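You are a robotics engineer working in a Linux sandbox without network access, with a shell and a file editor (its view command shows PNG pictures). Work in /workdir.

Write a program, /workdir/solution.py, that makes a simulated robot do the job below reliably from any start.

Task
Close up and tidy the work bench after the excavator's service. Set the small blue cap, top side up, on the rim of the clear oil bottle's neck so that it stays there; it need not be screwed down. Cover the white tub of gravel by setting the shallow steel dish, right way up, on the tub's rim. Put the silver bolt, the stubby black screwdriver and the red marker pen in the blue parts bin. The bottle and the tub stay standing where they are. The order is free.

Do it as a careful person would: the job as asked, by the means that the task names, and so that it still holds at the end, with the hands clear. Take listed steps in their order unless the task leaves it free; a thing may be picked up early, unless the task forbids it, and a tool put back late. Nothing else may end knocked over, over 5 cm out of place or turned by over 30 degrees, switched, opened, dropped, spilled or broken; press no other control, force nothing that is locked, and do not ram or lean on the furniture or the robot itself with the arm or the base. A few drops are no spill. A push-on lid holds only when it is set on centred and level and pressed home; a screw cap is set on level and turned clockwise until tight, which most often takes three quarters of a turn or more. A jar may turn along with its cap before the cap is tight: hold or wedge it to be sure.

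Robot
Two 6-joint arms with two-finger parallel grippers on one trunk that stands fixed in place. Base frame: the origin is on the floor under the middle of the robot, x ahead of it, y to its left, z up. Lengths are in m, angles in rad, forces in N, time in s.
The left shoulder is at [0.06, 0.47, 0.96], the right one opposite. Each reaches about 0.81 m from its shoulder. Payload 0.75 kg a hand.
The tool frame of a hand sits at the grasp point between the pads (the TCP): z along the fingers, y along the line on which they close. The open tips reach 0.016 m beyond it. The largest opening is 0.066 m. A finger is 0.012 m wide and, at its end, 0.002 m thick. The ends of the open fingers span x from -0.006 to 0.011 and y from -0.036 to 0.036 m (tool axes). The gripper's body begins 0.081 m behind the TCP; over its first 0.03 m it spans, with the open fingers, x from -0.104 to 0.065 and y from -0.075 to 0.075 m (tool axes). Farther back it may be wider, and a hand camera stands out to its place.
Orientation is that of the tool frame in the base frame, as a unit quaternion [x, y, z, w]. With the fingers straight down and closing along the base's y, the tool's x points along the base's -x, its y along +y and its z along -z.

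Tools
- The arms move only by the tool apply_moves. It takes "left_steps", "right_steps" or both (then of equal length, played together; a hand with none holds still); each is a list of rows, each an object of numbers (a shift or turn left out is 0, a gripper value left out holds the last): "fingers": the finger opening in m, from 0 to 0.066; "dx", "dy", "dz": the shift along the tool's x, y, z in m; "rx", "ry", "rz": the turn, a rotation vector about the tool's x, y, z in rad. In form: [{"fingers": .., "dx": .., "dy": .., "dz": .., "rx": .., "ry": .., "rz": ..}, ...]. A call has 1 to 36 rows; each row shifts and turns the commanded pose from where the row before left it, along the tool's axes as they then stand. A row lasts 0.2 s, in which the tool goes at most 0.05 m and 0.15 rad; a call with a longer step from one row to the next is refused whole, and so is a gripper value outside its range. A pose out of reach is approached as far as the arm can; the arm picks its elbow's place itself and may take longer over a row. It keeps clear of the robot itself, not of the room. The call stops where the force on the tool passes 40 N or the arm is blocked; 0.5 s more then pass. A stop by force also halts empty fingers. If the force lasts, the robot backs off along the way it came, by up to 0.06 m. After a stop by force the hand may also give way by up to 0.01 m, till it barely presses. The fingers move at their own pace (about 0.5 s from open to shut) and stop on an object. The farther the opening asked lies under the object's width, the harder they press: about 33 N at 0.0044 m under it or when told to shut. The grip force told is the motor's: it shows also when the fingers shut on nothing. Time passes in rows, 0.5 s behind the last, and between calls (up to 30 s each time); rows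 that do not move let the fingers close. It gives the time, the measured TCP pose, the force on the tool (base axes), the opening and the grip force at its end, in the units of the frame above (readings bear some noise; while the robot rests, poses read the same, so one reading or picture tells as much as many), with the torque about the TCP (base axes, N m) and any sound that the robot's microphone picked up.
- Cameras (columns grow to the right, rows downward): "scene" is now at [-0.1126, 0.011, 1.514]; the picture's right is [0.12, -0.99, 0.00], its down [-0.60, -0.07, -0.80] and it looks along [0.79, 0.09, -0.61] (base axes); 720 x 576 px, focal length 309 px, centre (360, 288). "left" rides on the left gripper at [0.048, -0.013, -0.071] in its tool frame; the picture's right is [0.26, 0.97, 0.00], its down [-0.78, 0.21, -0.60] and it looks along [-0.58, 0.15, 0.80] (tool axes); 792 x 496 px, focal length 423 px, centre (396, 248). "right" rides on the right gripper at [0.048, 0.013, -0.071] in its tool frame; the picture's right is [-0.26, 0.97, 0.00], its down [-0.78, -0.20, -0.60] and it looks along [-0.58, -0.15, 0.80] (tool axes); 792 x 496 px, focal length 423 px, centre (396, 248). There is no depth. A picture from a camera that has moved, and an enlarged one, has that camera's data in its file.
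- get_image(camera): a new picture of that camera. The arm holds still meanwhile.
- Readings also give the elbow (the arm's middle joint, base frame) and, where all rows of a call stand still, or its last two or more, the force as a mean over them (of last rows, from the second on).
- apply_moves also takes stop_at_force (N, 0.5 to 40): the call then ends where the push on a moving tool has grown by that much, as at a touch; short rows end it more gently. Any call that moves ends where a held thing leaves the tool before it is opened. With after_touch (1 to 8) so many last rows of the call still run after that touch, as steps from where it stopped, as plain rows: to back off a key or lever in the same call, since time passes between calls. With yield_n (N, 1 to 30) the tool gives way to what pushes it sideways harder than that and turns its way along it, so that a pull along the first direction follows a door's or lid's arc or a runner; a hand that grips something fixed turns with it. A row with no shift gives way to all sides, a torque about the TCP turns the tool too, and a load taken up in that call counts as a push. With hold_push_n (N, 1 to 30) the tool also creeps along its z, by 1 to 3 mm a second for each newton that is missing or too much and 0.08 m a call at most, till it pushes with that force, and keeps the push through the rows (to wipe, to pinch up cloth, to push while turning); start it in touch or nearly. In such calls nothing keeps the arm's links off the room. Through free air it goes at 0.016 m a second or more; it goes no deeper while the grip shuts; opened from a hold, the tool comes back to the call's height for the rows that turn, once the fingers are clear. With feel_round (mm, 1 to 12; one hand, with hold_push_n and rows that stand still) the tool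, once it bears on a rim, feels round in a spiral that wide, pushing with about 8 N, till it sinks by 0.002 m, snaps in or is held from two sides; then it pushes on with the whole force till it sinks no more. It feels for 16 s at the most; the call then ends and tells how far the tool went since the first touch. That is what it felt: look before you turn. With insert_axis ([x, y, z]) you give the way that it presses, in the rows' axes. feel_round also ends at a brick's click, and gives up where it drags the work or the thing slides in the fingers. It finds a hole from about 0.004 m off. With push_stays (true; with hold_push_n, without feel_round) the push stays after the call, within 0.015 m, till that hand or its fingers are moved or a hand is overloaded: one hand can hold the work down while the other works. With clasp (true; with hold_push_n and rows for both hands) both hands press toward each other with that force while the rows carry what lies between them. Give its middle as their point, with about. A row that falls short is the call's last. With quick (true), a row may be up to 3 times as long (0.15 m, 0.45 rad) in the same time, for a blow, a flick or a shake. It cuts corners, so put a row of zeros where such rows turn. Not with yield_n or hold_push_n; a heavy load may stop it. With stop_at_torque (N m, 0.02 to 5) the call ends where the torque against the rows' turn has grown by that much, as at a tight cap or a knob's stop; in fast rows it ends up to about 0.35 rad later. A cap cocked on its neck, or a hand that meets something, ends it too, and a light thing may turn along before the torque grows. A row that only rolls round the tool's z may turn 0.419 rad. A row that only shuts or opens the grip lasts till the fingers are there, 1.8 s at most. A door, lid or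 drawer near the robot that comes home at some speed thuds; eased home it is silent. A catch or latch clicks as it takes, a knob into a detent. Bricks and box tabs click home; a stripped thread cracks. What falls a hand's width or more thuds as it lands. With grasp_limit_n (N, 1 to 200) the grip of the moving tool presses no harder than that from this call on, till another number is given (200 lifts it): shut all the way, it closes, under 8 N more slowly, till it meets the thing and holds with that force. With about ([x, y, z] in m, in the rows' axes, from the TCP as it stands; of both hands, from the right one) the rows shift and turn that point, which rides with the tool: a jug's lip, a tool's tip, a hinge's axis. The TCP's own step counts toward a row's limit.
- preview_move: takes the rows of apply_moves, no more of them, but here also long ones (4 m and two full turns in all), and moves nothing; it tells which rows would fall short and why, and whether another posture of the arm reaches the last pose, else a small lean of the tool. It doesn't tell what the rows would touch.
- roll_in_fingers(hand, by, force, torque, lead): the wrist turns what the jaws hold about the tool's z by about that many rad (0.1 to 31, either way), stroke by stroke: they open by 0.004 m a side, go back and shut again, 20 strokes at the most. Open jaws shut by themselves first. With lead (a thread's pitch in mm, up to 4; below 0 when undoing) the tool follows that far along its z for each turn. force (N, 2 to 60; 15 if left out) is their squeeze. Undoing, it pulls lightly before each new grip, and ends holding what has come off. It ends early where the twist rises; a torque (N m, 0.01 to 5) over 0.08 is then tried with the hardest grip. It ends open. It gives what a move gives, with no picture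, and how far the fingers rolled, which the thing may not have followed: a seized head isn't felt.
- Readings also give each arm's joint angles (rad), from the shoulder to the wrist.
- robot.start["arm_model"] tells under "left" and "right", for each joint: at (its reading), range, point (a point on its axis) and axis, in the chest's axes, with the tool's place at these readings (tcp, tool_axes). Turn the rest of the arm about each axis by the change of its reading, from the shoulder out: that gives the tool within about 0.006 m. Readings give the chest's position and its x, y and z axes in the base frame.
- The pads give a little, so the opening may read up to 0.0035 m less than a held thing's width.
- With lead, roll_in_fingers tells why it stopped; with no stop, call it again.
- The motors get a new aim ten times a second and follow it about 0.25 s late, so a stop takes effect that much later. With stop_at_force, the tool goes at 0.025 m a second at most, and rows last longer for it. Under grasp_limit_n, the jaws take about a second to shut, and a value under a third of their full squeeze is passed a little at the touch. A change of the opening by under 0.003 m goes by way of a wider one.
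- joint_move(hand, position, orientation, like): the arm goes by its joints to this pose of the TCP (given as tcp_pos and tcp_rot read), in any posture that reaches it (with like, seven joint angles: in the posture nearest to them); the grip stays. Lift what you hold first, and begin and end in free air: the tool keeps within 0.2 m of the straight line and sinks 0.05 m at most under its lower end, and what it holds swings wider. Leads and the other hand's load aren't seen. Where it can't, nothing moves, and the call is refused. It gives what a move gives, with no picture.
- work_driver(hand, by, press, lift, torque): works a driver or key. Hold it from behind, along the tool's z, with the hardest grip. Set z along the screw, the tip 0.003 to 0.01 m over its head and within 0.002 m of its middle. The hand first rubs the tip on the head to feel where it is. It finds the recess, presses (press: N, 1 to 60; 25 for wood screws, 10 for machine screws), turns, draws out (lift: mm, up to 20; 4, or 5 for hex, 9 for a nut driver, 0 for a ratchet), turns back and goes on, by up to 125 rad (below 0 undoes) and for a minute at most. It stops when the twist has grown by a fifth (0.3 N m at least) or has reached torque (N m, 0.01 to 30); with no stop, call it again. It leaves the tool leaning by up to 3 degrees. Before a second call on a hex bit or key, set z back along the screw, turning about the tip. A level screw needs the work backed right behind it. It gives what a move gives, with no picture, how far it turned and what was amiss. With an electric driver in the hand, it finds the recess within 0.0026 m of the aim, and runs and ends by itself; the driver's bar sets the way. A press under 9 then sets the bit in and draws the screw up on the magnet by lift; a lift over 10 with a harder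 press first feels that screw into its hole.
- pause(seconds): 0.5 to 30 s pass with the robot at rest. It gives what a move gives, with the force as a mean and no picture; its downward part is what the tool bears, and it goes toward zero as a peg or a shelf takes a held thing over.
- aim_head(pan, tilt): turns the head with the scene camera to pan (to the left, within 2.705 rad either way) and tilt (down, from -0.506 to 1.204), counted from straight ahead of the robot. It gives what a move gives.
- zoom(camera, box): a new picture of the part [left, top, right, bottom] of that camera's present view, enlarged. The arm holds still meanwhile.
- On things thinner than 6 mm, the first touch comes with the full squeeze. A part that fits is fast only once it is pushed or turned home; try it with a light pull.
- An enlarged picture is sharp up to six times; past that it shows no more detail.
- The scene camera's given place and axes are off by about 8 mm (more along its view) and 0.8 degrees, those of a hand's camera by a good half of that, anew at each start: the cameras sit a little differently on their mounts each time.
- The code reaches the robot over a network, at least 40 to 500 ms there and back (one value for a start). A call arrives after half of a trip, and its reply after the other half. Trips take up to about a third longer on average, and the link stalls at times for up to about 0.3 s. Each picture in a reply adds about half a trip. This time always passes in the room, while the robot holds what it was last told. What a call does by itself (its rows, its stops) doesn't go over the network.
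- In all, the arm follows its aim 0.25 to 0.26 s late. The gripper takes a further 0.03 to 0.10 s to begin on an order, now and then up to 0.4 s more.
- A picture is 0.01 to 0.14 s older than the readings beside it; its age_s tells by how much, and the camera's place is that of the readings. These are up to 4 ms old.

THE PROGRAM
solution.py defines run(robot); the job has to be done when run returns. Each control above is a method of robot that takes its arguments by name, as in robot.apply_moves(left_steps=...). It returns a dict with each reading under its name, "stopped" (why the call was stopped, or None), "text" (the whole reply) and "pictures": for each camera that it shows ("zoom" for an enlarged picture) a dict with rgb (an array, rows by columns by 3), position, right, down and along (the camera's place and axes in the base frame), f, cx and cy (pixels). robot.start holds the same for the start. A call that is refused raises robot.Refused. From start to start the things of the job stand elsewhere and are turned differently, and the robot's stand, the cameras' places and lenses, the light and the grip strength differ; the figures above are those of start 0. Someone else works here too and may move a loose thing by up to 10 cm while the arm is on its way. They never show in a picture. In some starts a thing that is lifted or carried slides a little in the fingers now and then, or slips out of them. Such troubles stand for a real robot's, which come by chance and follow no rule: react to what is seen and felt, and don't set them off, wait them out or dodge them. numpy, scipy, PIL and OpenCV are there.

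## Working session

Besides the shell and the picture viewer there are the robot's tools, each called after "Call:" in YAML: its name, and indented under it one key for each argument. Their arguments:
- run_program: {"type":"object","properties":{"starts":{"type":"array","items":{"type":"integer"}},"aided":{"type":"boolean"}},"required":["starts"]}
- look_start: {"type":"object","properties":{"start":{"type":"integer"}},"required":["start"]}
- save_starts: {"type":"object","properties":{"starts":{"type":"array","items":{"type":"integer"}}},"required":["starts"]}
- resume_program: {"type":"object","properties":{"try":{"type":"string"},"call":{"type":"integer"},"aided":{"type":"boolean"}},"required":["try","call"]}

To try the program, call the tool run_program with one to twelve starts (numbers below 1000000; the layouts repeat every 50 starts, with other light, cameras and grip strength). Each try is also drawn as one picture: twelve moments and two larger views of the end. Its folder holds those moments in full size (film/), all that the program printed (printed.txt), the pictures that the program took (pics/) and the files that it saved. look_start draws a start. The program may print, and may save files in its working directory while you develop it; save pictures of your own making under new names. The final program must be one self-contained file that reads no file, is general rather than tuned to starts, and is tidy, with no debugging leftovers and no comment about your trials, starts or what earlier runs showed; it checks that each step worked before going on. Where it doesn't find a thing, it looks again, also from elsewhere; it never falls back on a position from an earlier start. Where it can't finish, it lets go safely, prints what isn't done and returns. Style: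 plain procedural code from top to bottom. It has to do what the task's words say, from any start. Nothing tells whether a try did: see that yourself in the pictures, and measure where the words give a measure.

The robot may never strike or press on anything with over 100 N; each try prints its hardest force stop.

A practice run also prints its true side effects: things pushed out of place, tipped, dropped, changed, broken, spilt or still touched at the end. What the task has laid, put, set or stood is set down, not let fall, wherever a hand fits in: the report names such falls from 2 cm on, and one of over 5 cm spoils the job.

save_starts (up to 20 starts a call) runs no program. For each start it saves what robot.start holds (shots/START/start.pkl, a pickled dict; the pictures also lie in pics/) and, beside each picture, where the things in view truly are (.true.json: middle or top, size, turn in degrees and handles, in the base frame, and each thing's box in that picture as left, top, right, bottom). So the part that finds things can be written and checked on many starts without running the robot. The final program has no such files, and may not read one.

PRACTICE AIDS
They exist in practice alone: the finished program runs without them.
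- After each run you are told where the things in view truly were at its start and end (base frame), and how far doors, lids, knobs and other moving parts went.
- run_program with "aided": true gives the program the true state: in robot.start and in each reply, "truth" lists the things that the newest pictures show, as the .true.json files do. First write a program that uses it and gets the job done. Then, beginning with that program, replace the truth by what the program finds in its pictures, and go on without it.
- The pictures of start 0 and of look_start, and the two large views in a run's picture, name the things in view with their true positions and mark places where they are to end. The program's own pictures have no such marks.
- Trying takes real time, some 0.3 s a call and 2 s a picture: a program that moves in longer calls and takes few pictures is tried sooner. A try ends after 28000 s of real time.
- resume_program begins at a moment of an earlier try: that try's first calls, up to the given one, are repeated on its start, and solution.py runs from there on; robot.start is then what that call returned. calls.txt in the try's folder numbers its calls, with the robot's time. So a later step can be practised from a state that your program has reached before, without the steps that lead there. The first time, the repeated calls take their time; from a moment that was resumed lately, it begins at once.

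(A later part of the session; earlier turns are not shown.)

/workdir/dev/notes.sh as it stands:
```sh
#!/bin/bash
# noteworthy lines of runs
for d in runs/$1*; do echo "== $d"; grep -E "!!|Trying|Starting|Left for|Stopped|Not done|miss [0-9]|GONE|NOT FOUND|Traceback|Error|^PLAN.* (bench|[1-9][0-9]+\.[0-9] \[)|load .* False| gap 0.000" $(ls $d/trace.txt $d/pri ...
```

Call:
run_program:
  starts: [67,68,69,70,71,72,73,74,75,76,77,78]
  aided: true

```text
start 67: the program ran to its end; ended at 509 s after 364 calls; force stops 0; side effects: none; picture: runs/022_start67/film.png
truly, at the start (base frame, m): lid middle [0.54, -0.45, 0.908], turned -90.0 degrees; bottle of hydraulic oil middle [0.58, -0.314, 0.994], turned -116.0 degrees; steel parts dish middle [0.607, -0.01, 0.921], turned -79.0 degrees; tub of model gravel middle [0.533, -0.187, 0.943], turned 170.0 degrees; marker pen middle [0.412, 0.393, 0.909], turned 106.0 degrees; parts bin middle [0.626, 0.239, 0.962], turned -76.0 degrees; stubby screwdriver middle [0.381, 0.054, 0.916], turned -83.0 degrees; bolt middle [0.374, -0.138, 0.909], turned -102.0 degrees; kitchen scale tare button middle [0.634, 0.405, 0.919], slid to -0.0 (shut 0.0, open 0.002)
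truly, at the end (base frame, m): lid middle [0.581, -0.314, 1.086], turned -75.0 degrees; bottle of hydraulic oil middle [0.581, -0.314, 0.994], turned -116.0 degrees; steel parts dish middle [0.53, -0.192, 0.996], turned -73.0 degrees; tub of model gravel middle [0.534, -0.187, 0.943], turned 170.0 degrees; marker pen middle [0.579, 0.228, 0.912], turned -113.0 degrees; parts bin middle [0.624, 0.238, 0.962], turned -76.0 degrees; stubby screwdriver middle [0.642, 0.238, 0.92], turned 109.0 degrees; bolt middle [0.623, 0.211, 0.909], turned -65.0 degrees
truly, parts that move: kitchen scale tare button slides from 0 (shut) to 2 (open) mm: -0 at the start, -0 to -0 on the way, -0 at the end; left bench drawer slides from 0 (shut) to 340 (open) mm: 0 at the start, 0 to 0 on the way, 0 at the end; right bench drawer slides from 0 (shut) to 340 (open) mm: 0 at the start, 0 to 0 on the way, 0 at the end; right stick sideways turns from 0 (shut) to 25 (open) degrees: -0 at the start, -0 to -0 on the way, -0 at the end; oil flow dial turns from -120 (shut) to 120 (open) degrees: 0 at the start, 0 to 0 on the way, 0 at the end; transmitter power switch slides from -12 (shut) to 0 (open) mm: -0 at the start, -0 to -0 on the way, -0 at the end; right track lever turns from 0 (shut) to 25 (open) degrees: 0 at the start, 0 to 0 on the way, 0 at the end; left stick sideways turns from 0 (shut) to 25 (open) degrees: -0 at the start, -0 to -0 on the way, -0 at the end
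All done.

start 68: the program ran to its end; ended at 542 s after 344 calls; force stops 0; side effects: none; picture: runs/022_start68/film.png
truly, at the start (base frame, m): lid middle [0.44, -0.3, 0.908], turned -90.0 degrees; bottle of hydraulic oil middle [0.397, -0.121, 0.994], turned 89.0 degrees; steel parts dish middle [0.543, 0.154, 0.921], turned 6.0 degrees; tub of model gravel middle [0.458, -0.004, 0.943], turned 179.0 degrees; marker pen middle [0.318, 0.573, 0.909], turned -140.0 degrees; parts bin middle [0.457, 0.388, 0.962], turned -103.0 degrees; stubby screwdriver middle [0.312, 0.196, 0.916], turned -78.0 degrees; bolt middle [0.394, 0.117, 0.909], turned 41.0 degrees
truly, at the end (base frame, m): lid middle [0.397, -0.12, 1.086], turned -67.0 degrees; bottle of hydraulic oil middle [0.397, -0.12, 0.994], turned 89.0 degrees; steel parts dish middle [0.458, -0.004, 0.996], turned -32.0 degrees; tub of model gravel middle [0.458, -0.004, 0.943], turned 179.0 degrees; marker pen middle [0.441, 0.393, 0.913], turned 106.0 degrees; parts bin middle [0.457, 0.388, 0.962], turned -103.0 degrees; stubby screwdriver middle [0.478, 0.387, 0.925], turned -121.0 degrees; left bench drawer middle [0.418, 0.415, 0.789], slid to 0.0 (shut 0.0, open 0.34); kitchen scale middle [0.62, 0.61, 0.909], turned -90.0 degrees
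truly, parts that move: left bench drawer slides from 0 (shut) to 340 (open) mm: 0 at the start, 0 to 0 on the way, 0 at the end; charger start key slides from 0 (shut) to 2 (open) mm: -0 at the start, -0 to -0 on the way, -0 at the end; kitchen scale tare button slides from 0 (shut) to 2 (open) mm: -0 at the start, -0 to -0 on the way, -0 at the end; oil flow dial turns from -120 (shut) to 120 (open) degrees: 0 at the start, 0 to 0 on the way, 0 at the end; transmitter power switch slides from -12 (shut) to 0 (open) mm: -0 at the start, -0 to -0 on the way, -0 at the end; right stick turns from 0 (shut) to 25 (open) degrees: 0 at the start, 0 to 0 on the way, 0 at the end; right stick sideways turns from 0 (shut) to 25 (open) degrees: -0 at the start, -0 to -0 on the way, -0 at the end; right track lever turns from 0 (shut) to 25 (open) degrees: 0 at the start, 0 to 0 on the way, 0 at the end
All done.

start 69: the program ran to its end; ended at 477 s after 318 calls; force stops 0; side effects: none; picture: runs/022_start69/film.png
truly, at the start (base frame, m): lid middle [0.54, -0.4, 0.908], turned -90.0 degrees; bottle of hydraulic oil middle [0.576, -0.252, 0.994], turned -12.0 degrees; steel parts dish middle [0.646, 0.05, 0.921], turned -92.0 degrees; tub of model gravel middle [0.45, 0.0, 0.943], turned 95.0 degrees; marker pen middle [0.526, 0.554, 0.909], turned 150.0 degrees; parts bin middle [0.534, 0.281, 0.962], turned -78.0 degrees; stubby screwdriver middle [0.394, 0.12, 0.916], turned 165.0 degrees; bolt middle [0.507, 0.15, 0.909], turned 163.0 degrees; kitchen scale tare button middle [0.634, 0.455, 0.919], slid to -0.0 (shut 0.0, open 0.002)
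truly, at the end (base frame, m): lid middle [0.576, -0.252, 1.086], turned -75.0 degrees; bottle of hydraulic oil middle [0.576, -0.252, 0.994], turned -12.0 degrees; steel parts dish middle [0.45, 0.0, 0.996], turned -78.0 degrees; tub of model gravel middle [0.45, 0.0, 0.943], turned 95.0 degrees; marker pen middle [0.545, 0.313, 0.913], turned 133.0 degrees; parts bin middle [0.526, 0.31, 0.962], turned -79.0 degrees; stubby screwdriver middle [0.491, 0.313, 0.92], turned 104.0 degrees; bolt middle [0.566, 0.343, 0.913], turned -70.0 degrees
truly, parts that move: kitchen scale tare button slides from 0 (shut) to 2 (open) mm: -0 at the start, -0 to -0 on the way, -0 at the end; left bench drawer slides from 0 (shut) to 340 (open) mm: 0 at the start, 0 to 0 on the way, 0 at the end; charger start key slides from 0 (shut) to 2 (open) mm: -0 at the start, -0 to -0 on the way, -0 at the end; right bench drawer slides from 0 (shut) to 340 (open) mm: 0 at the start, 0 to 0 on the way, 0 at the end; oil flow dial turns from -120 (shut) to 120 (open) degrees: 0 at the start, 0 to 0 on the way, 0 at the end; transmitter power switch slides from -12 (shut) to 0 (open) mm: -0 at the start, -0 to -0 on the way, -0 at the end; right stick sideways turns from 0 (shut) to 25 (open) degrees: -0 at the start, -0 to -0 on the way, -0 at the end; right stick turns from 0 (shut) to 25 (open) degrees: 0 at the start, 0 to 0 on the way, 0 at the end
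All done.

start 70: the program ran to its end; ended at 447 s after 287 calls; force stops 0; side effects: none; picture: runs/022_start70/film.png
truly, at the start (base frame, m): lid middle [0.44, -0.4, 0.908], turned -90.0 degrees; bottle of hydraulic oil middle [0.311, -0.164, 0.994], turned -169.0 degrees; steel parts dish middle [0.548, 0.055, 0.921], turned -92.0 degrees; tub of model gravel middle [0.483, -0.199, 0.943], turned 114.0 degrees; marker pen middle [0.435, 0.514, 0.909], turned 57.0 degrees; parts bin middle [0.463, 0.275, 0.962], turned 76.0 degrees; stubby screwdriver middle [0.296, -0.022, 0.916], turned -136.0 degrees; bolt middle [0.392, 0.014, 0.909], turned 50.0 degrees; kitchen scale tare button middle [0.534, 0.455, 0.919], slid to -0.0 (shut 0.0, open 0.002); kitchen scale middle [0.62, 0.51, 0.909], turned -90.0 degrees; left bench drawer middle [0.418, 0.315, 0.789], slid to 0.0 (shut 0.0, open 0.34); right bench drawer middle [0.418, -0.27, 0.789], slid to 0.0 (shut 0.0, open 0.34)
truly, at the end (base frame, m): lid middle [0.311, -0.164, 1.086], turned -47.0 degrees; bottle of hydraulic oil middle [0.311, -0.164, 0.994], turned -169.0 degrees; steel parts dish middle [0.48, -0.2, 0.996], turned -36.0 degrees; tub of model gravel middle [0.483, -0.199, 0.943], turned 114.0 degrees; marker pen middle [0.475, 0.272, 0.913], turned -73.0 degrees; parts bin middle [0.463, 0.275, 0.962], turned 76.0 degrees; stubby screwdriver middle [0.436, 0.28, 0.92], turned 77.0 degrees; bolt middle [0.536, 0.282, 0.912], turned -106.0 degrees; kitchen scale tare button middle [0.534, 0.455, 0.919], slid to -0.0 (shut 0.0, open 0.002); kitchen scale middle [0.62, 0.51, 0.909], turned -90.0 degrees; left bench drawer middle [0.418, 0.315, 0.789],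 slid to 0.0 (shut 0.0, open 0.34)
truly, parts that move: kitchen scale tare button slides from 0 (shut) to 2 (open) mm: -0 at the start, -0 to -0 on the way, -0 at the end; left bench drawer slides from 0 (shut) to 340 (open) mm: 0 at the start, 0 to 0 on the way, 0 at the end; right bench drawer slides from 0 (shut) to 340 (open) mm: 0 at the start, 0 to 0 on the way, 0 at the end; charger start key slides from 0 (shut) to 2 (open) mm: -0 at the start, -0 to -0 on the way, -0 at the end; oil flow dial turns from -120 (shut) to 120 (open) degrees: 0 at the start, 0 to 0 on the way, 0 at the end; transmitter power switch slides from -12 (shut) to 0 (open) mm: -0 at the start, -0 to -0 on the way, -0 at the end; right stick turns from 0 (shut) to 25 (open) degrees: 0 at the start, 0 to 0 on the way, 0 at the end; left stick turns from 0 (shut) to 25 (open) degrees: 0 at the start, 0 to 0 on the way, 0 at the end
All done.

start 71: the program ran to its end; ended at 548 s after 346 calls; force stops 1, the hardest at 40 N; side effects: none; picture: runs/022_start71/film.png
truly, at the start (base frame, m): lid middle [0.54, -0.4, 0.908], turned -90.0 degrees; bottle of hydraulic oil middle [0.504, -0.307, 0.994], turned 34.0 degrees; steel parts dish middle [0.62, 0.06, 0.921], turned -90.0 degrees; tub of model gravel middle [0.422, -0.161, 0.943], turned -34.0 degrees; marker pen middle [0.446, 0.43, 0.909], turned 75.0 degrees; parts bin middle [0.57, 0.247, 0.962], turned 100.0 degrees; stubby screwdriver middle [0.393, 0.191, 0.916], turned -70.0 degrees; bolt middle [0.41, -0.014, 0.909], turned 19.0 degrees; kitchen scale tare button middle [0.634, 0.455, 0.919], slid to -0.0 (shut 0.0, open 0.002)
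truly, at the end (base frame, m): lid middle [0.505, -0.307, 1.086], turned -127.0 degrees; bottle of hydraulic oil middle [0.505, -0.307, 0.994], turned 34.0 degrees; steel parts dish middle [0.421, -0.16, 0.996], turned -150.0 degrees; tub of model gravel middle [0.422, -0.161, 0.943], turned -34.0 degrees; marker pen middle [0.577, 0.247, 0.913], turned -50.0 degrees; parts bin middle [0.57, 0.247, 0.962], turned 100.0 degrees; bolt middle [0.627, 0.256, 0.911], turned 125.0 degrees
truly, parts that move: kitchen scale tare button slides from 0 (shut) to 2 (open) mm: -0 at the start, -0 to -0 on the way, -0 at the end; left bench drawer slides from 0 (shut) to 340 (open) mm: 0 at the start, 0 to 0 on the way, 0 at the end; charger start key slides from 0 (shut) to 2 (open) mm: -0 at the start, -0 to -0 on the way, -0 at the end; right bench drawer slides from 0 (shut) to 340 (open) mm: 0 at the start, 0 to 0 on the way, 0 at the end; oil flow dial turns from -120 (shut) to 120 (open) degrees: 0 at the start, 0 to 0 on the way, 0 at the end; transmitter power switch slides from -12 (shut) to 0 (open) mm: -0 at the start, -0 to -0 on the way, -0 at the end; right stick sideways turns from 0 (shut) to 25 (open) degrees: -0 at the start, -0 to -0 on the way, -0 at the end; right stick turns from 0 (shut) to 25 (open) degrees: 0 at the start, 0 to 0 on the way, 0 at the end
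Starting over: the screwdriver is not where it was.
All done.

start 72: the program ran to its end; ended at 437 s after 309 calls; force stops 0; side effects: none; picture: runs/022_start72/film.png
truly, at the start (base frame, m): lid middle [0.54, -0.4, 0.908], turned -90.0 degrees; bottle of hydraulic oil middle [0.637, -0.272, 0.994], turned -92.0 degrees; steel parts dish middle [0.629, -0.055, 0.921], turned -10.0 degrees; tub of model gravel middle [0.401, -0.137, 0.943], turned 169.0 degrees; marker pen middle [0.372, 0.478, 0.909], turned -78.0 degrees; parts bin middle [0.535, 0.281, 0.962], turned -94.0 degrees; stubby screwdriver middle [0.402, 0.116, 0.916], turned -74.0 degrees; bolt middle [0.477, 0.108, 0.909], turned 90.0 degrees; kitchen scale tare button middle [0.634, 0.455, 0.919], slid to -0.0 (shut 0.0, open 0.002)
truly, at the end (base frame, m): lid middle [0.639, -0.273, 1.086], turned -55.0 degrees; bottle of hydraulic oil middle [0.639, -0.273, 0.994], turned -92.0 degrees; steel parts dish middle [0.4, -0.137, 0.996], turned 13.0 degrees; tub of model gravel middle [0.401, -0.137, 0.943], turned 169.0 degrees; marker pen middle [0.545, 0.274, 0.913], turned -127.0 degrees; parts bin middle [0.537, 0.275, 0.962], turned -94.0 degrees; stubby screwdriver middle [0.51, 0.26, 0.926], turned -80.0 degrees; bolt middle [0.591, 0.247, 0.913], turned 119.0 degrees
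truly, parts that move: kitchen scale tare button slides from 0 (shut) to 2 (open) mm: -0 at the start, -0 to -0 on the way, -0 at the end; left bench drawer slides from 0 (shut) to 340 (open) mm: 0 at the start, 0 to 0 on the way, 0 at the end; charger start key slides from 0 (shut) to 2 (open) mm: -0 at the start, -0 to -0 on the way, -0 at the end; right bench drawer slides from 0 (shut) to 340 (open) mm: 0 at the start, 0 to 0 on the way, 0 at the end; oil flow dial turns from -120 (shut) to 120 (open) degrees: 0 at the start, 0 to 0 on the way, 0 at the end; right stick sideways turns from 0 (shut) to 25 (open) degrees: -0 at the start, -0 to -0 on the way, -0 at the end; transmitter power switch slides from -12 (shut) to 0 (open) mm: -0 at the start, -0 to -0 on the way, -0 at the end; right stick turns from 0 (shut) to 25 (open) degrees: 0 at the start, 0 to 0 on the way, 0 at the end
Starting over: the bolt is not where it was.
All done.

start 73: the program ran to its end; ended at 401 s after 290 calls; force stops 0; side effects: none; picture: runs/022_start73/film.png
truly, at the start (base frame, m): lid middle [0.54, -0.35, 0.908], turned -90.0 degrees; bottle of hydraulic oil middle [0.562, -0.236, 0.994], turned 161.0 degrees; steel parts dish middle [0.615, 0.114, 0.921], turned -22.0 degrees; tub of model gravel middle [0.549, -0.078, 0.943], turned 27.0 degrees; marker pen middle [0.499, 0.546, 0.909], turned 173.0 degrees; parts bin middle [0.584, 0.34, 0.962], turned 82.0 degrees; stubby screwdriver middle [0.422, 0.153, 0.916], turned 176.0 degrees; bolt middle [0.4, 0.072, 0.909], turned -79.0 degrees; kitchen scale tare button middle [0.634, 0.505, 0.919], slid to -0.0 (shut 0.0, open 0.002); left bench drawer middle [0.518, 0.365, 0.789],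 slid to 0.0 (shut 0.0, open 0.34)
truly, at the end (base frame, m): lid middle [0.562, -0.236, 1.086], turned -80.0 degrees; bottle of hydraulic oil middle [0.562, -0.236, 0.994], turned 161.0 degrees; steel parts dish middle [0.545, -0.071, 0.996], turned -88.0 degrees; tub of model gravel middle [0.549, -0.076, 0.943], turned 28.0 degrees; parts bin middle [0.584, 0.34, 0.962], turned 82.0 degrees; stubby screwdriver middle [0.619, 0.335, 0.92], turned -103.0 degrees
truly, parts that move: kitchen scale tare button slides from 0 (shut) to 2 (open) mm: -0 at the start, -0 to -0 on the way, -0 at the end; left bench drawer slides from 0 (shut) to 340 (open) mm: 0 at the start, 0 to 0 on the way, 0 at the end; charger start key slides from 0 (shut) to 2 (open) mm: -0 at the start, -0 to -0 on the way, -0 at the end; oil flow dial turns from -120 (shut) to 120 (open) degrees: 0 at the start, 0 to 0 on the way, 0 at the end; right bench drawer slides from 0 (shut) to 340 (open) mm: 0 at the start, 0 to 0 on the way, 0 at the end; transmitter power switch slides from -12 (shut) to 0 (open) mm: -0 at the start, -0 to -0 on the way, -0 at the end; right stick turns from 0 (shut) to 25 (open) degrees: 0 at the start, 0 to 0 on the way, 0 at the end; right stick sideways turns from 0 (shut) to 25 (open) degrees: -0 at the start, -0 to -0 on the way, -0 at the end
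All done.

start 74: the program ran to its end; ended at 410 s after 308 calls; force stops 0; side effects: none; picture: runs/022_start74/film.png
truly, at the start (base frame, m): lid middle [0.49, -0.45, 0.908], turned -90.0 degrees; bottle of hydraulic oil middle [0.568, -0.29, 0.994], turned 27.0 degrees; steel parts dish middle [0.57, 0.01, 0.921], turned -90.0 degrees; tub of model gravel middle [0.435, -0.173, 0.943], turned 175.0 degrees; marker pen middle [0.366, 0.447, 0.909], turned 99.0 degrees; parts bin middle [0.51, 0.21, 0.962], turned -90.0 degrees; stubby screwdriver middle [0.337, 0.143, 0.916], turned 104.0 degrees; bolt middle [0.32, 0.028, 0.909], turned 67.0 degrees; kitchen scale tare button middle [0.584, 0.405, 0.919], slid to -0.0 (shut 0.0, open 0.002); right bench drawer middle [0.468, -0.32, 0.789], slid to 0.0 (shut 0.0, open 0.34); kitchen scale middle [0.67, 0.46, 0.909], turned -90.0 degrees
truly, at the end (base frame, m): lid middle [0.568, -0.289, 1.086], turned -73.0 degrees; bottle of hydraulic oil middle [0.568, -0.289, 0.994], turned 27.0 degrees; steel parts dish middle [0.433, -0.174, 0.996], turned -105.0 degrees; tub of model gravel middle [0.435, -0.173, 0.943], turned 175.0 degrees; marker pen middle [0.516, 0.206, 0.914], turned 120.0 degrees; parts bin middle [0.51, 0.21, 0.962], turned -90.0 degrees; stubby screwdriver middle [0.464, 0.186, 0.92], turned -71.0 degrees; bolt middle [0.554, 0.226, 0.913], turned -106.0 degrees; kitchen scale tare button middle [0.584, 0.405, 0.919], slid to -0.0 (shut 0.0, open 0.002)
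truly, parts that move: kitchen scale tare button slides from 0 (shut) to 2 (open) mm: -0 at the start, -0 to -0 on the way, -0 at the end; right bench drawer slides from 0 (shut) to 340 (open) mm: 0 at the start, 0 to 0 on the way, 0 at the end; left bench drawer slides from 0 (shut) to 340 (open) mm: 0 at the start, 0 to 0 on the way, 0 at the end; charger start key slides from 0 (shut) to 2 (open) mm: -0 at the start, -0 to -0 on the way, -0 at the end; oil flow dial turns from -120 (shut) to 120 (open) degrees: 0 at the start, 0 to 0 on the way, 0 at the end; transmitter power switch slides from -12 (shut) to 0 (open) mm: -0 at the start, -0 to -0 on the way, -0 at the end; right stick sideways turns from 0 (shut) to 25 (open) degrees: -0 at the start, -0 to -0 on the way, -0 at the end; right stick turns from 0 (shut) to 25 (open) degrees: 0 at the start, 0 to 0 on the way, 0 at the end
Starting over: the bolt is not where it was.
All done.

start 75: the program ran to its end; ended at 634 s after 361 calls; force stops 0; side effects: none; picture: runs/022_start75/film.png
truly, at the start (base frame, m): lid middle [0.54, -0.4, 0.908], turned -90.0 degrees; bottle of hydraulic oil middle [0.473, -0.257, 0.994], turned 169.0 degrees; steel parts dish middle [0.645, 0.069, 0.921], turned -176.0 degrees; tub of model gravel middle [0.591, -0.223, 0.943], turned -6.0 degrees; marker pen middle [0.417, 0.486, 0.909], turned -123.0 degrees; parts bin middle [0.53, 0.292, 0.962], turned -96.0 degrees; stubby screwdriver middle [0.505, 0.085, 0.916], turned -139.0 degrees; bolt middle [0.371, -0.006, 0.909], turned 130.0 degrees; kitchen scale tare button middle [0.634, 0.455, 0.919], slid to -0.0 (shut 0.0, open 0.002)
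truly, at the end (base frame, m): lid middle [0.473, -0.257, 1.086], turned -72.0 degrees; bottle of hydraulic oil middle [0.473, -0.257, 0.994], turned 169.0 degrees; steel parts dish middle [0.591, -0.224, 0.996], turned -163.0 degrees; tub of model gravel middle [0.591, -0.223, 0.943], turned -6.0 degrees; marker pen middle [0.494, 0.297, 0.913], turned 114.0 degrees; parts bin middle [0.53, 0.292, 0.962], turned -96.0 degrees; stubby screwdriver middle [0.551, 0.28, 0.92], turned -112.0 degrees
truly, parts that move: kitchen scale tare button slides from 0 (shut) to 2 (open) mm: -0 at the start, -0 to -0 on the way, -0 at the end; left bench drawer slides from 0 (shut) to 340 (open) mm: 0 at the start, 0 to 0 on the way, 0 at the end; charger start key slides from 0 (shut) to 2 (open) mm: -0 at the start, -0 to -0 on the way, -0 at the end; right bench drawer slides from 0 (shut) to 340 (open) mm: 0 at the start, 0 to 0 on the way, 0 at the end; oil flow dial turns from -120 (shut) to 120 (open) degrees: 0 at the start, 0 to 0 on the way, 0 at the end; transmitter power switch slides from -12 (shut) to 0 (open) mm: -0 at the start, -0 to -0 on the way, -0 at the end; right stick sideways turns from 0 (shut) to 25 (open) degrees: -0 at the start, -0 to -0 on the way, -0 at the end; left stick sideways turns from 0 (shut) to 25 (open) degrees: -0 at the start, -0 to -0 on the way, -0 at the end
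Starting over: the screwdriver has moved.
All done.

start 76: the program ran to its end; ended at 401 s after 276 calls; force stops 0; side effects: none; picture: runs/022_start76/film.png
truly, at the start (base frame, m): lid middle [0.44, -0.6, 0.908], turned -90.0 degrees; bottle of hydraulic oil middle [0.393, -0.452, 0.994], turned 112.0 degrees; steel parts dish middle [0.508, -0.15, 0.921], turned 92.0 degrees; tub of model gravel middle [0.33, -0.3, 0.943], turned -26.0 degrees; marker pen middle [0.41, 0.33, 0.909], turned 149.0 degrees; parts bin middle [0.361, 0.12, 0.962], turned 40.0 degrees; stubby screwdriver middle [0.308, -0.067, 0.916], turned 3.0 degrees; bolt middle [0.312, -0.159, 0.909], turned -35.0 degrees; kitchen scale tare button middle [0.534, 0.255, 0.919], slid to -0.0 (shut 0.0, open 0.002); kitchen scale middle [0.62, 0.31, 0.909], turned -90.0 degrees
truly, at the end (base frame, m): lid middle [0.393, -0.452, 1.086], turned -80.0 degrees; bottle of hydraulic oil middle [0.393, -0.452, 0.994], turned 112.0 degrees; steel parts dish middle [0.33, -0.302, 0.996], turned 49.0 degrees; tub of model gravel middle [0.33, -0.3, 0.943], turned -26.0 degrees; marker pen middle [0.383, 0.1, 0.913], turned -112.0 degrees; parts bin middle [0.361, 0.12, 0.962], turned 40.0 degrees; stubby screwdriver middle [0.348, 0.135, 0.92], turned -142.0 degrees; bolt middle [0.436, 0.074, 0.911], turned 11.0 degrees; right bench drawer middle [0.418, -0.47, 0.789], slid to 0.0 (shut 0.0, open 0.34); kitchen scale tare button middle [0.534, 0.255, 0.919], slid to -0.0 (shut 0.0, open 0.002)
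truly, parts that move: kitchen scale tare button slides from 0 (shut) to 2 (open) mm: -0 at the start, -0 to -0 on the way, -0 at the end; right bench drawer slides from 0 (shut) to 340 (open) mm: 0 at the start, 0 to 0 on the way, 0 at the end; charger start key slides from 0 (shut) to 2 (open) mm: -0 at the start, -0 to -0 on the way, -0 at the end; left bench drawer slides from 0 (shut) to 340 (open) mm: 0 at the start, 0 to 0 on the way, 0 at the end; oil flow dial turns from -120 (shut) to 120 (open) degrees: 0 at the start, 0 to 0 on the way, 0 at the end; right stick turns from 0 (shut) to 25 (open) degrees: 0 at the start, 0 to 0 on the way, 0 at the end; right stick sideways turns from 0 (shut) to 25 (open) degrees: -0 at the start, -0 to -0 on the way, -0 at the end; left track lever turns from 0 (shut) to 25 (open) degrees: 0 at the start, 0 to 0 on the way, 0 at the end
All done.

start 77: the program ran to its end; ended at 470 s after 344 calls; force stops 0; side effects: none; picture: runs/022_start77/film.png
truly, at the start (base frame, m): lid middle [0.54, -0.4, 0.908], turned -90.0 degrees; bottle of hydraulic oil middle [0.487, -0.28, 0.994], turned -47.0 degrees; steel parts dish middle [0.62, 0.06, 0.921], turned -90.0 degrees; tub of model gravel middle [0.603, -0.145, 0.943], turned -100.0 degrees; marker pen middle [0.513, 0.451, 0.909], turned 171.0 degrees; parts bin middle [0.478, 0.274, 0.962], turned 117.0 degrees; stubby screwdriver middle [0.481, 0.117, 0.916], turned -1.0 degrees; bolt middle [0.465, 0.051, 0.909], turned 111.0 degrees; kitchen scale tare button middle [0.634, 0.455, 0.919], slid to -0.0 (shut 0.0, open 0.002)
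truly, at the end (base frame, m): lid middle [0.487, -0.28, 1.086], turned -109.0 degrees; bottle of hydraulic oil middle [0.487, -0.28, 0.994], turned -47.0 degrees; steel parts dish middle [0.602, -0.147, 0.996], turned -85.0 degrees; tub of model gravel middle [0.603, -0.145, 0.943], turned -100.0 degrees; marker pen middle [0.496, 0.279, 0.913], turned 156.0 degrees; parts bin middle [0.477, 0.272, 0.962], turned 116.0 degrees; stubby screwdriver middle [0.534, 0.29, 0.92], turned -28.0 degrees
truly, parts that move: kitchen scale tare button slides from 0 (shut) to 2 (open) mm: -0 at the start, -0 to -0 on the way, -0 at the end; left bench drawer slides from 0 (shut) to 340 (open) mm: 0 at the start, 0 to 0 on the way, 0 at the end; charger start key slides from 0 (shut) to 2 (open) mm: -0 at the start, -0 to -0 on the way, -0 at the end; right bench drawer slides from 0 (shut) to 340 (open) mm: 0 at the start, 0 to 0 on the way, 0 at the end; oil flow dial turns from -120 (shut) to 120 (open) degrees: 0 at the start, 0 to 0 on the way, 0 at the end; transmitter power switch slides from -12 (shut) to 0 (open) mm: -0 at the start, -0 to -0 on the way, -0 at the end; right stick sideways turns from 0 (shut) to 25 (open) degrees: -0 at the start, -0 to -0 on the way, -0 at the end; right stick turns from 0 (shut) to 25 (open) degrees: 0 at the start, 0 to 0 on the way, 0 at the end
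Starting over: the marker is not where it was.
All done.

start 78: the program ran to its end; ended at 455 s after 343 calls; force stops 0; side effects: none; picture: runs/022_start78/film.png
truly, at the start (base frame, m): lid middle [0.59, -0.4, 0.908], turned -90.0 degrees; bottle of hydraulic oil middle [0.522, -0.261, 0.994], turned 150.0 degrees; steel parts dish middle [0.65, 0.067, 0.921], turned -70.0 degrees; tub of model gravel middle [0.576, -0.13, 0.943], turned 81.0 degrees; marker pen middle [0.587, 0.486, 0.909], turned -81.0 degrees; parts bin middle [0.626, 0.273, 0.962], turned 84.0 degrees; stubby screwdriver middle [0.51, 0.101, 0.916], turned -109.0 degrees; bolt middle [0.462, -0.051, 0.909], turned 7.0 degrees
truly, at the end (base frame, m): lid middle [0.523, -0.261, 1.086], turned -73.0 degrees; bottle of hydraulic oil middle [0.523, -0.261, 0.994], turned 151.0 degrees; steel parts dish middle [0.576, -0.129, 0.996], turned -126.0 degrees; tub of model gravel middle [0.576, -0.13, 0.943], turned 81.0 degrees; marker pen middle [0.639, 0.264, 0.914], turned 42.0 degrees; parts bin middle [0.624, 0.274, 0.962], turned 84.0 degrees; stubby screwdriver middle [0.62, 0.278, 0.925], turned -112.0 degrees
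truly, parts that move: kitchen scale tare button slides from 0 (shut) to 2 (open) mm: -0 at the start, -0 to -0 on the way, -0 at the end; left bench drawer slides from 0 (shut) to 340 (open) mm: 0 at the start, 0 to 0 on the way, 0 at the end; charger start key slides from 0 (shut) to 2 (open) mm: -0 at the start, -0 to -0 on the way, -0 at the end; right bench drawer slides from 0 (shut) to 340 (open) mm: 0 at the start, 0 to 0 on the way, 0 at the end; oil flow dial turns from -120 (shut) to 120 (open) degrees: 0 at the start, 0 to 0 on the way, 0 at the end; right stick sideways turns from 0 (shut) to 25 (open) degrees: -0 at the start, -0 to -0 on the way, -0 at the end; right stick turns from 0 (shut) to 25 (open) degrees: 0 at the start, 0 to 0 on the way, 0 at the end; right track lever turns from 0 (shut) to 25 (open) degrees: 0 at the start, 0 to 0 on the way, 0 at the end
All done.
```

```bash
cd /workdir && ls && ls parts dev && wc -l parts/*.py solution.py && cat dev/build.sh
```

```text
__pycache__
dev
parts
pics
runs
shots
solution.py
start0
view
dev:
base.py
benchset.py
benchtest.py
binset.py
bintest.py
build.sh
cache.py
capdrift.py
d1.py
dbg.py
dishhold.py
dishscene.py
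e2.py
e3.py
e4.py
e5.py
e6.py
e7.py
exp_lift.py
far.py
far2.py
fliptest.py
force.py
grasptest.py
jt.py
kin.py
lib.py
loadset.py
loadtest.py
loadview.py
mem.py
mont.py
moved.py
near.py
notes.sh
pics.py
plan_all.py
profile.py
reg.py
replan.py
rim.py
rimtest.py
sceneset.py
scenetest.py
shapefit.py
stops.py
sub.py
t1.py
t2.py
t2.sh
t2s.py
t2v.py
t3.py
t4.py
t5.py
t6.py
t7.py
t8.py
t9.py
tags.py
trace.py
truth.py
v1.py
v2.py
v3.py
v4.py
wall.py

parts:
p0_head.py
p1_arm.py
p2_cam.py
p3_shape.py
p4_find.py
p4_track.py
p5_plan.py
p6_job.py
    19 parts/p0_head.py
   314 parts/p1_arm.py
   253 parts/p2_cam.py
    93 parts/p3_shape.py
   239 parts/p4_find.py
   148 parts/p4_track.py
   365 parts/p5_plan.py
   347 parts/p6_job.py
  1879 solution.py
  3657 total
#!/bin/bash
# usage: build.sh [dev files appended]
cd /workdir; cat parts/p*.py "$@" > solution.py; python3 -m py_compile solution.py && wc -l solution.py
```

```bash
cd /workdir && dev/notes.sh 022 | grep -vE "find (marker|cap) 1 None NOT|miss 1[0-9]$|load dish False" | head -150
```

```text
== runs/022_start67
== runs/022_start68
== runs/022_start69
PLAN 138 bolt left bin 24.6 [-0.8   1.    0.05 -0.95  0.   -0.02 -0.03  0.84  0.05  0.14  0.03  0.  ]
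PLAN 239 bolt left bin 25.3 [-1.   -0.14 -0.07 -0.97 -0.    0.07  0.    1.6   0.04  0.08  0.01  0.  ]
PLAN 266 bolt left bin 11.4 [-0.56  0.18  0.    0.41 -0.01 -0.   -0.02  1.5  -0.07  0.08  0.02  0.  ]
== runs/022_start70
PLAN 183 dish right tub 10.8 [-0.83  0.26 -0.76  0.55  0.    0.    0.    0.88  0.    0.    0.    0.  ]
== runs/022_start71
    91 expect screwdriver left sc 0.19 sh 0.73 GONE err [ -7.8 -51.8   2.5] yaw 3 tilt 8/0
Starting over: the screwdriver is not where it was.
   101 find screwdriver 1 None NOT FOUND
   104 find screwdriver 1 left NOT FOUND
   !! call 263 stopped in row 3 (left hand): the force on the tool passed its limit at 40 N 
== runs/022_start72
   140 expect bolt left sc 0.07 sh 1.00 GONE err [38.9 71.9 -2.5] yaw -5 tilt 0/0
Starting over: the bolt is not where it was.
== runs/022_start73
== runs/022_start74
   143 expect bolt left sc 0.07 sh 1.00 GONE err [-27.8  59.2  -2.5] yaw 7 tilt 0/0
Starting over: the bolt is not where it was.
== runs/022_start75
Starting over: the screwdriver has moved.
PLAN 211 dish left bench 17.3 [ 0.68 -0.11  0.63  0.1   0.    0.48 -0.03 -0.57  0.    0.    0.    0.96]
PLAN 211 dish left bench 17.3 [ 0.68 -0.11  0.63  0.1   0.    0.48 -0.03 -0.57  0.    0.    0.    0.96]
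== runs/022_start76
== runs/022_start77
    46 expect marker left sc 0.07 sh 0.62 GONE err [75.6 21.   0. ] yaw -2 tilt 0/0
Starting over: the marker is not where it was.
PLAN 104 screwdriver left bin 13.7 [-0.36 -0.52 -0.37  0.99 -0.02  0.02 -0.01 -0.96 -0.18  0.18  0.02  0.  ]
PLAN 199 dish left bench 11.9 [ 0.5   0.68 -0.4  -0.95  0.    0.45 -0.02  0.03  0.    0.    0.    2.7 ]
== runs/022_start78
PLAN 195 dish left bench 17.2 [ 0.16  0.16  0.7  -0.7   0.    0.49  0.02 -0.48  0.    0.    0.    2.99]
PLAN 195 dish left bench 17.2 [ 0.16  0.16  0.7  -0.7   0.    0.49  0.02 -0.48  0.    0.    0.    2.99]
```

```bash
cd /workdir && cat parts/p0_head.py parts/p1_arm.py
```

```text
"""Close up and tidy the work bench: cap on the bottle, dish on the tub, small parts in the bin."""
import itertools
from types import SimpleNamespace

import cv2
import numpy as np
from scipy.ndimage import gaussian_filter1d
from scipy.optimize import least_squares, minimize
from scipy.spatial.transform import Rotation

HANDS = ("left", "right")
BENCH_Z = 0.9
UP = np.array([0.0, 0.0, 1.0])


class Trouble(Exception):
    """A step that did not work and has to be tried anew."""


# ---------------------------------------------------------------- geometry

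def turn(axis, angle):
    """Rotation matrices about the x, y or z axis (0, 1 or 2)."""
    c, s = np.cos(angle), np.sin(angle)
    i, j = (axis + 1) % 3, (axis + 2) % 3
    m = np.zeros(np.shape(c) + (3, 3))
    m[..., axis, axis] = 1
    m[..., i, i], m[..., i, j], m[..., j, i], m[..., j, j] = c, -s, s, c
    return m


def rotation(vector):
    return Rotation.from_rotvec(vector).as_matrix()


def rotation_vector(matrix):
    return Rotation.from_matrix(matrix).as_rotvec()


def frame(position, axes):
    """Poses as 4 x 4 matrices."""
    position, axes = np.asarray(position, float), np.asarray(axes, float)
    pose = np.zeros(np.broadcast_shapes(position.shape[:-1], axes.shape[:-2]) + (4, 4))
    pose[..., :3, :3], pose[..., :3, 3], pose[..., 3, 3] = axes, position, 1
    return pose


def shifted(pose, offset):
    return frame(pose[..., :3, 3] + offset, pose[..., :3, :3])


def carry(pose, points):
    """Points given in a pose's axes, in the base frame."""
    return points @ np.swapaxes(pose[..., :3, :3], -1, -2) + pose[..., None, :3, 3]


def length(vectors):
    return np.linalg.norm(vectors, axis=-1)


def unit(vectors):
    return vectors / np.maximum(length(vectors), 1e-9)[..., None]


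def excess(value):
    return np.maximum(value, 0)


def heading(angle):
    return np.stack([np.cos(angle), np.sin(angle), np.zeros(np.shape(angle))], -1)


def grid(*values):
    """All combinations of the values, one flat array for each argument."""
    return [a.ravel() for a in np.meshgrid(*values, indexing="ij")]


def block(xs, ys, zs):
    """Points that fill a box; each argument is from, to and count."""
    return np.stack(grid(*(np.linspace(*span) for span in (xs, ys, zs))), -1)


# ---------------------------------------------------------------- the arms

SHOULDER = {"left": np.array([0.06, 0.47, 0.96]), "right": np.array([0.06, -0.47, 0.96])}
UPPER_ARM, FOREARM, WRIST = np.array([0.06, 0.0, 0.3]), 0.3, 0.2
JOINT_LOW = np.array([-1.5, -1.2, 0.5, -1.9, 0.25, -2.95])
JOINT_HIGH = np.array([1.5, 1.12, 2.5, 1.9, 2.15, 2.95])
# With the elbow straighter than this, the joints' friction alone can read as enough force for a stop.
STRETCHED = 1.0
OPEN, EMPTY, STILL = 0.066, 0.0012, {"dx": 0.0}


def link_frames(hand, q):
    """Poses of upper arm, forearm, wrist housing and tool."""
    q = np.asarray(q)
    upper = turn(2, q[..., 0]) @ turn(1, q[..., 1])
    elbow = SHOULDER[hand] + upper @ UPPER_ARM
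    fore = upper @ turn(1, q[..., 2] - np.pi / 2)
    wrist = elbow + fore[..., 0] * FOREARM
    housing = fore @ turn(0, q[..., 3])
    tool = housing @ turn(1, q[..., 4]) @ turn(0, q[..., 5]) @ turn(1, np.pi / 2)
    return (frame(SHOULDER[hand], upper), frame(elbow, fore), frame(wrist, housing),
            frame(wrist + tool[..., 2] * WRIST, tool))


def tool_at(hand, q):
    return link_frames(hand, q)[3]


def solve_joints(hand, pose):
    """Joint angles for tool poses, elbow up."""
    axes = pose[..., :3, :3]
    wrist = pose[..., :3, 3] - axes[..., 2] * WRIST - SHOULDER[hand]
    upper, bend = length(UPPER_ARM), np.arctan2(UPPER_ARM[0], UPPER_ARM[2])
    cosine = (length(wrist) ** 2 - upper ** 2 - FOREARM ** 2) / (2 * upper * FOREARM)
    elbow = np.arccos(np.clip(cosine, -1, 1))
    rise = (np.arctan2(wrist[..., 2], length(wrist[..., :2]))
            + np.arctan2(FOREARM * np.sin(elbow), upper + FOREARM * np.cos(elbow)))
    waist = np.arctan2(wrist[..., 1], wrist[..., 0])
    fore = turn(2, waist) @ turn(1, elbow - rise)
    m = np.swapaxes(fore, -1, -2) @ axes @ turn(1, -np.pi / 2)
    return np.stack([waist, np.pi / 2 - bend - rise, elbow + bend,
                     np.arctan2(m[..., 1, 0], -m[..., 2, 0]),
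                     np.arccos(np.clip(m[..., 0, 0], -1, 1)),
                     np.arctan2(m[..., 0, 1], m[..., 0, 2])], -1)


def joints_for(hand, pose):
    """Joint angles for tool poses; NaN where the arm does not get there."""
    q = solve_joints(hand, pose)
    return np.where(((q > JOINT_LOW) & (q < JOINT_HIGH)).all(-1)[..., None], q, np.nan)


def bearing(hand, point):
    """Direction of a point as seen from the shoulder."""
    away = np.asarray(point)[..., :2] - SHOULDER[hand][:2]
    return np.arctan2(away[..., 1], away[..., 0])


def pointing(direction, lean, roll):
    """Tool axes: fingers down, leaning out toward a direction, rolled about themselves."""
    return turn(2, direction) @ turn(1, np.pi - lean) @ turn(2, roll)


def arm_errors(hand, calibration):
    """How an arm's foot is displaced, and how far its joints lie from their readings."""
    numbers = calibration[ARM_PART[hand]]
    tilt = rotation(numbers[15:18])
    return frame(SHOULDER[hand] + numbers[12:15] - tilt @ SHOULDER[hand], tilt), numbers[:6]


def tool_for_reading(hand, reading, calibration):
    foot, offsets = arm_errors(hand, calibration)
    return foot @ tool_at(hand, reading + offsets)


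def reading_for(S, hand, q):
    foot, offsets = arm_errors(hand, S.calibration)
    return solve_joints(hand, np.linalg.inv(foot) @ tool_at(hand, q)) - offsets


def read_joints(S, hand):
    axes = Rotation.from_quat(S.reply[hand + "_tcp_rot"]).as_matrix()
    return solve_joints(hand, frame(S.reply[hand + "_tcp_pos"], axes))


def true_tool(S, hand):
    return tool_for_reading(hand, read_joints(S, hand), S.calibration)


def true_joints(S, hand):
    """The posture in which a faultless arm would hold its tool as this one does."""
    return solve_joints(hand, true_tool(S, hand))


def finger_gap(S, hand):
    return S.reply[hand + "_finger_gap"]


def trailing(hand, q):
    """Reading minus aim of each joint after a move up and after a move down its scale."""
    reach = [(pose[:3, 3] - SHOULDER[hand]) @ heading(q[0]) for pose in link_frames(hand, q)]
    shoulder = max(np.dot(reach, [0, 0.047, 0.052, 0.026]), 0.009)
    return (-np.array([0.003, 0.002, 0.010, 0.003, 0.003, 0.003]),
            np.array([0.003, shoulder, 0.008, 0.003, 0.007, 0.003]))


def tool_rows(hand, aims, pace):
    """Rows of apply_moves that take the tool through these joint angles."""
    aims = np.array(aims)
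    poses = tool_at(hand, aims)
    steps = np.linalg.inv(poses[:-1]) @ poses[1:]
    effort = np.maximum(length(steps[:, :3, 3]) / 0.044, length(rotation_vector(steps[:, :3, :3])) / 0.13)
    effort = np.r_[0, np.cumsum(effort / pace + 1e-6)]
    marks = np.linspace(0, effort[-1], int(effort[-1]) + 2)
    poses = tool_at(hand, np.stack([np.interp(marks, effort, joint) for joint in aims.T], -1))
    steps = np.linalg.inv(poses[:-1]) @ poses[1:]
    rows = np.c_[steps[:, :3, 3], rotation_vector(steps[:, :3, :3])]
    return [dict(zip(("dx", "dy", "dz", "rx", "ry", "rz"), map(float, row))) for row in rows]


def play(S, hand, rows):
    """Play some rows; gives the reason if they were stopped."""
    for first in range(0, len(rows), 36):
        try:
            S.reply = S.robot.apply_moves(**{hand + "_steps": rows[first:first + 36]})
        except S.robot.Refused as refusal:
            raise Trouble(f"a move of the {hand} arm was refused: {refusal}") from refusal
        if S.reply["stopped"]:
            S.lag[hand] = np.mean(trailing(hand, read_joints(S, hand)), 0)
            break
    return S.reply["stopped"]


def send(S, hand, rows):
    """Move an arm; tells whether it went all the way. Only a stretched arm may be stopped without a fault."""
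    stopped = play(S, hand, rows)
    if stopped and ("force" not in stopped or read_joints(S, hand)[2] > STRETCHED):
        raise Trouble(f"the {hand} arm was {stopped}")
    return not stopped


def follow(S, hand, q, pace):
    """Move to true joint angles, aiming ahead by what each joint will trail."""
    here, q = read_joints(S, hand), reading_for(S, hand, q)
    lag = np.where(np.abs(q - here) < 0.002, S.lag[hand], np.where(q > here, *trailing(hand, q)))
    shares = np.linspace(0, 1, int(np.abs(q - here).max() / 0.05) + 2)[1:, None]
    aims = np.r_[[here - S.lag[hand]], here + shares * (q - here) - lag]
    if send(S, hand, tool_rows(hand, aims, pace) + [STILL]):
        here = read_joints(S, hand)
        S.lag[hand] = np.clip(here - aims[-1], *trailing(hand, here))


def nudge(S, hand, change):
    """Change the joints' aims a little, as they stand."""
    aim = read_joints(S, hand) - S.lag[hand]
    if send(S, hand, tool_rows(hand, [aim, aim + change], 0.1) + [STILL]):
        S.lag[hand] = read_joints(S, hand) - aim - change


def miss(S, hand, q):
    """Distance of the fingertips and the gripper's body from where these joints put them."""
    points = np.array([[0, 0, 0.01], [0.03, 0, 0], [0, 0.03, -0.03]])
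    return length(carry(true_tool(S, hand), points) - carry(tool_at(hand, q), points)).max()


def raised(q, angle):
    """Postures with the shoulder lifted."""
    return q - np.multiply.outer(angle, [0, 1, 0, 0, 0, 0])


def at_height(hand, q, height):
    """Postures whose shoulder is turned till the tool stands at a height."""
    for _ in range(3):
        tool = tool_at(hand, q)[..., :3, 3]
        q = raised(q, (height - tool[..., 2]) / length(tool[..., :2] - SHOULDER[hand][:2]))
    return q


def move_to(S, hand, q, pace, tolerance=0.02):
    """Go to a posture and make sure that the arm has got there."""
    for allowed in (0.004, tolerance, tolerance + 0.008, tolerance + 0.008):
        if miss(S, hand, q) > allowed:
            follow(S, hand, q, pace)
    if miss(S, hand, q) > tolerance + 0.008:
        raise Trouble(f"something holds the {hand} arm up")


def take_aim(S, hand, target, point, tolerance):
    """Turn the light wrist till lowering the shoulder alone will bring a point of the tool to its place."""
    def error(q):
        lowered = tool_at(hand, at_height(hand, q, target[2, 3]))
        return (carry(lowered, point[None]) - carry(target, point[None]))[..., 0, :2]

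    for _ in range(5):
        q = true_joints(S, hand)
        if length(error(q)) < tolerance:
            break
        slopes = (error(q + 0.001 * np.eye(6)[3:5]) - error(q)) / 0.001
        q[3:5] -= np.linalg.solve(slopes @ slopes.T + 0.03 ** 2 * np.eye(2), slopes @ error(q))
        follow(S, hand, q, pace=0.5)


def lower(S, hand, height, press):
    """Lower the tool by the shoulder alone, to a height or till it bears on something; gives how far it stays above."""
    # A shoulder that last moved up does not follow till its aim has come through the slack of its friction.
    if S.lag[hand][1] > 0.025:
        nudge(S, hand, -raised(np.zeros(6), S.lag[hand][1] - 0.018))
    tool = true_tool(S, hand)[:3, 3]
    slack = excess(S.lag[hand][1] + 0.005) * length((tool - SHOULDER[hand])[:2])
    above, lost = tool[2] - height, -slack
    while above > 0.0007 and lost < press:
        q, step = true_joints(S, hand), np.clip(0.5 * above, 0.002, 0.006)
        nudge(S, hand, at_height(hand, q, height + above - step) - q)
        before, above = above, true_tool(S, hand)[2, 3] - height
        lost = max(lost + step - (before - above), -slack if height + above > tool[2] - 0.003 else 0)
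    return above


def descend(S, hand, target, height, point):
    """Line up over a pose of the tool, and come down toward it by the shoulder alone."""
    move_to(S, hand, at_height(hand, solve_joints(hand, target), true_tool(S, hand)[2, 3]), 0.4, 0.01)
    take_aim(S, hand, target, point, 0.002)
    move_to(S, hand, at_height(hand, true_joints(S, hand), target[2, 3] + height), 0.4, 0.012)


def hover(S, hand, target, point):
    """Come to rest just above a pose of the tool, on the way down to it."""
    descend(S, hand, target, 0.02, point)
    lower(S, hand, target[2, 3] + 0.008, 0.012)
    take_aim(S, hand, target, point, 0.0012)


def lifted(hand, q, height):
    """A posture with the tool higher: straight up, or by the shoulder where that would stretch the arm."""
    pose = shifted(tool_at(hand, q), height * UP)
    straight = joints_for(hand, pose)
    return straight if straight[2] > STRETCHED else at_height(hand, q, pose[2, 3])


def lift(S, hand, height):
    move_to(S, hand, lifted(hand, true_joints(S, hand), height), 0.4, 0.015)


def set_fingers(S, hand, opening):
    """Open or shut the fingers; a stop halts them, and then the order is given again."""
    for _ in range(6):
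        if abs(finger_gap(S, hand) - opening) < 0.002 or not play(S, hand, [{"fingers": float(opening)}, STILL, STILL]):
            return
    raise Trouble(f"the {hand} fingers do not move")
```

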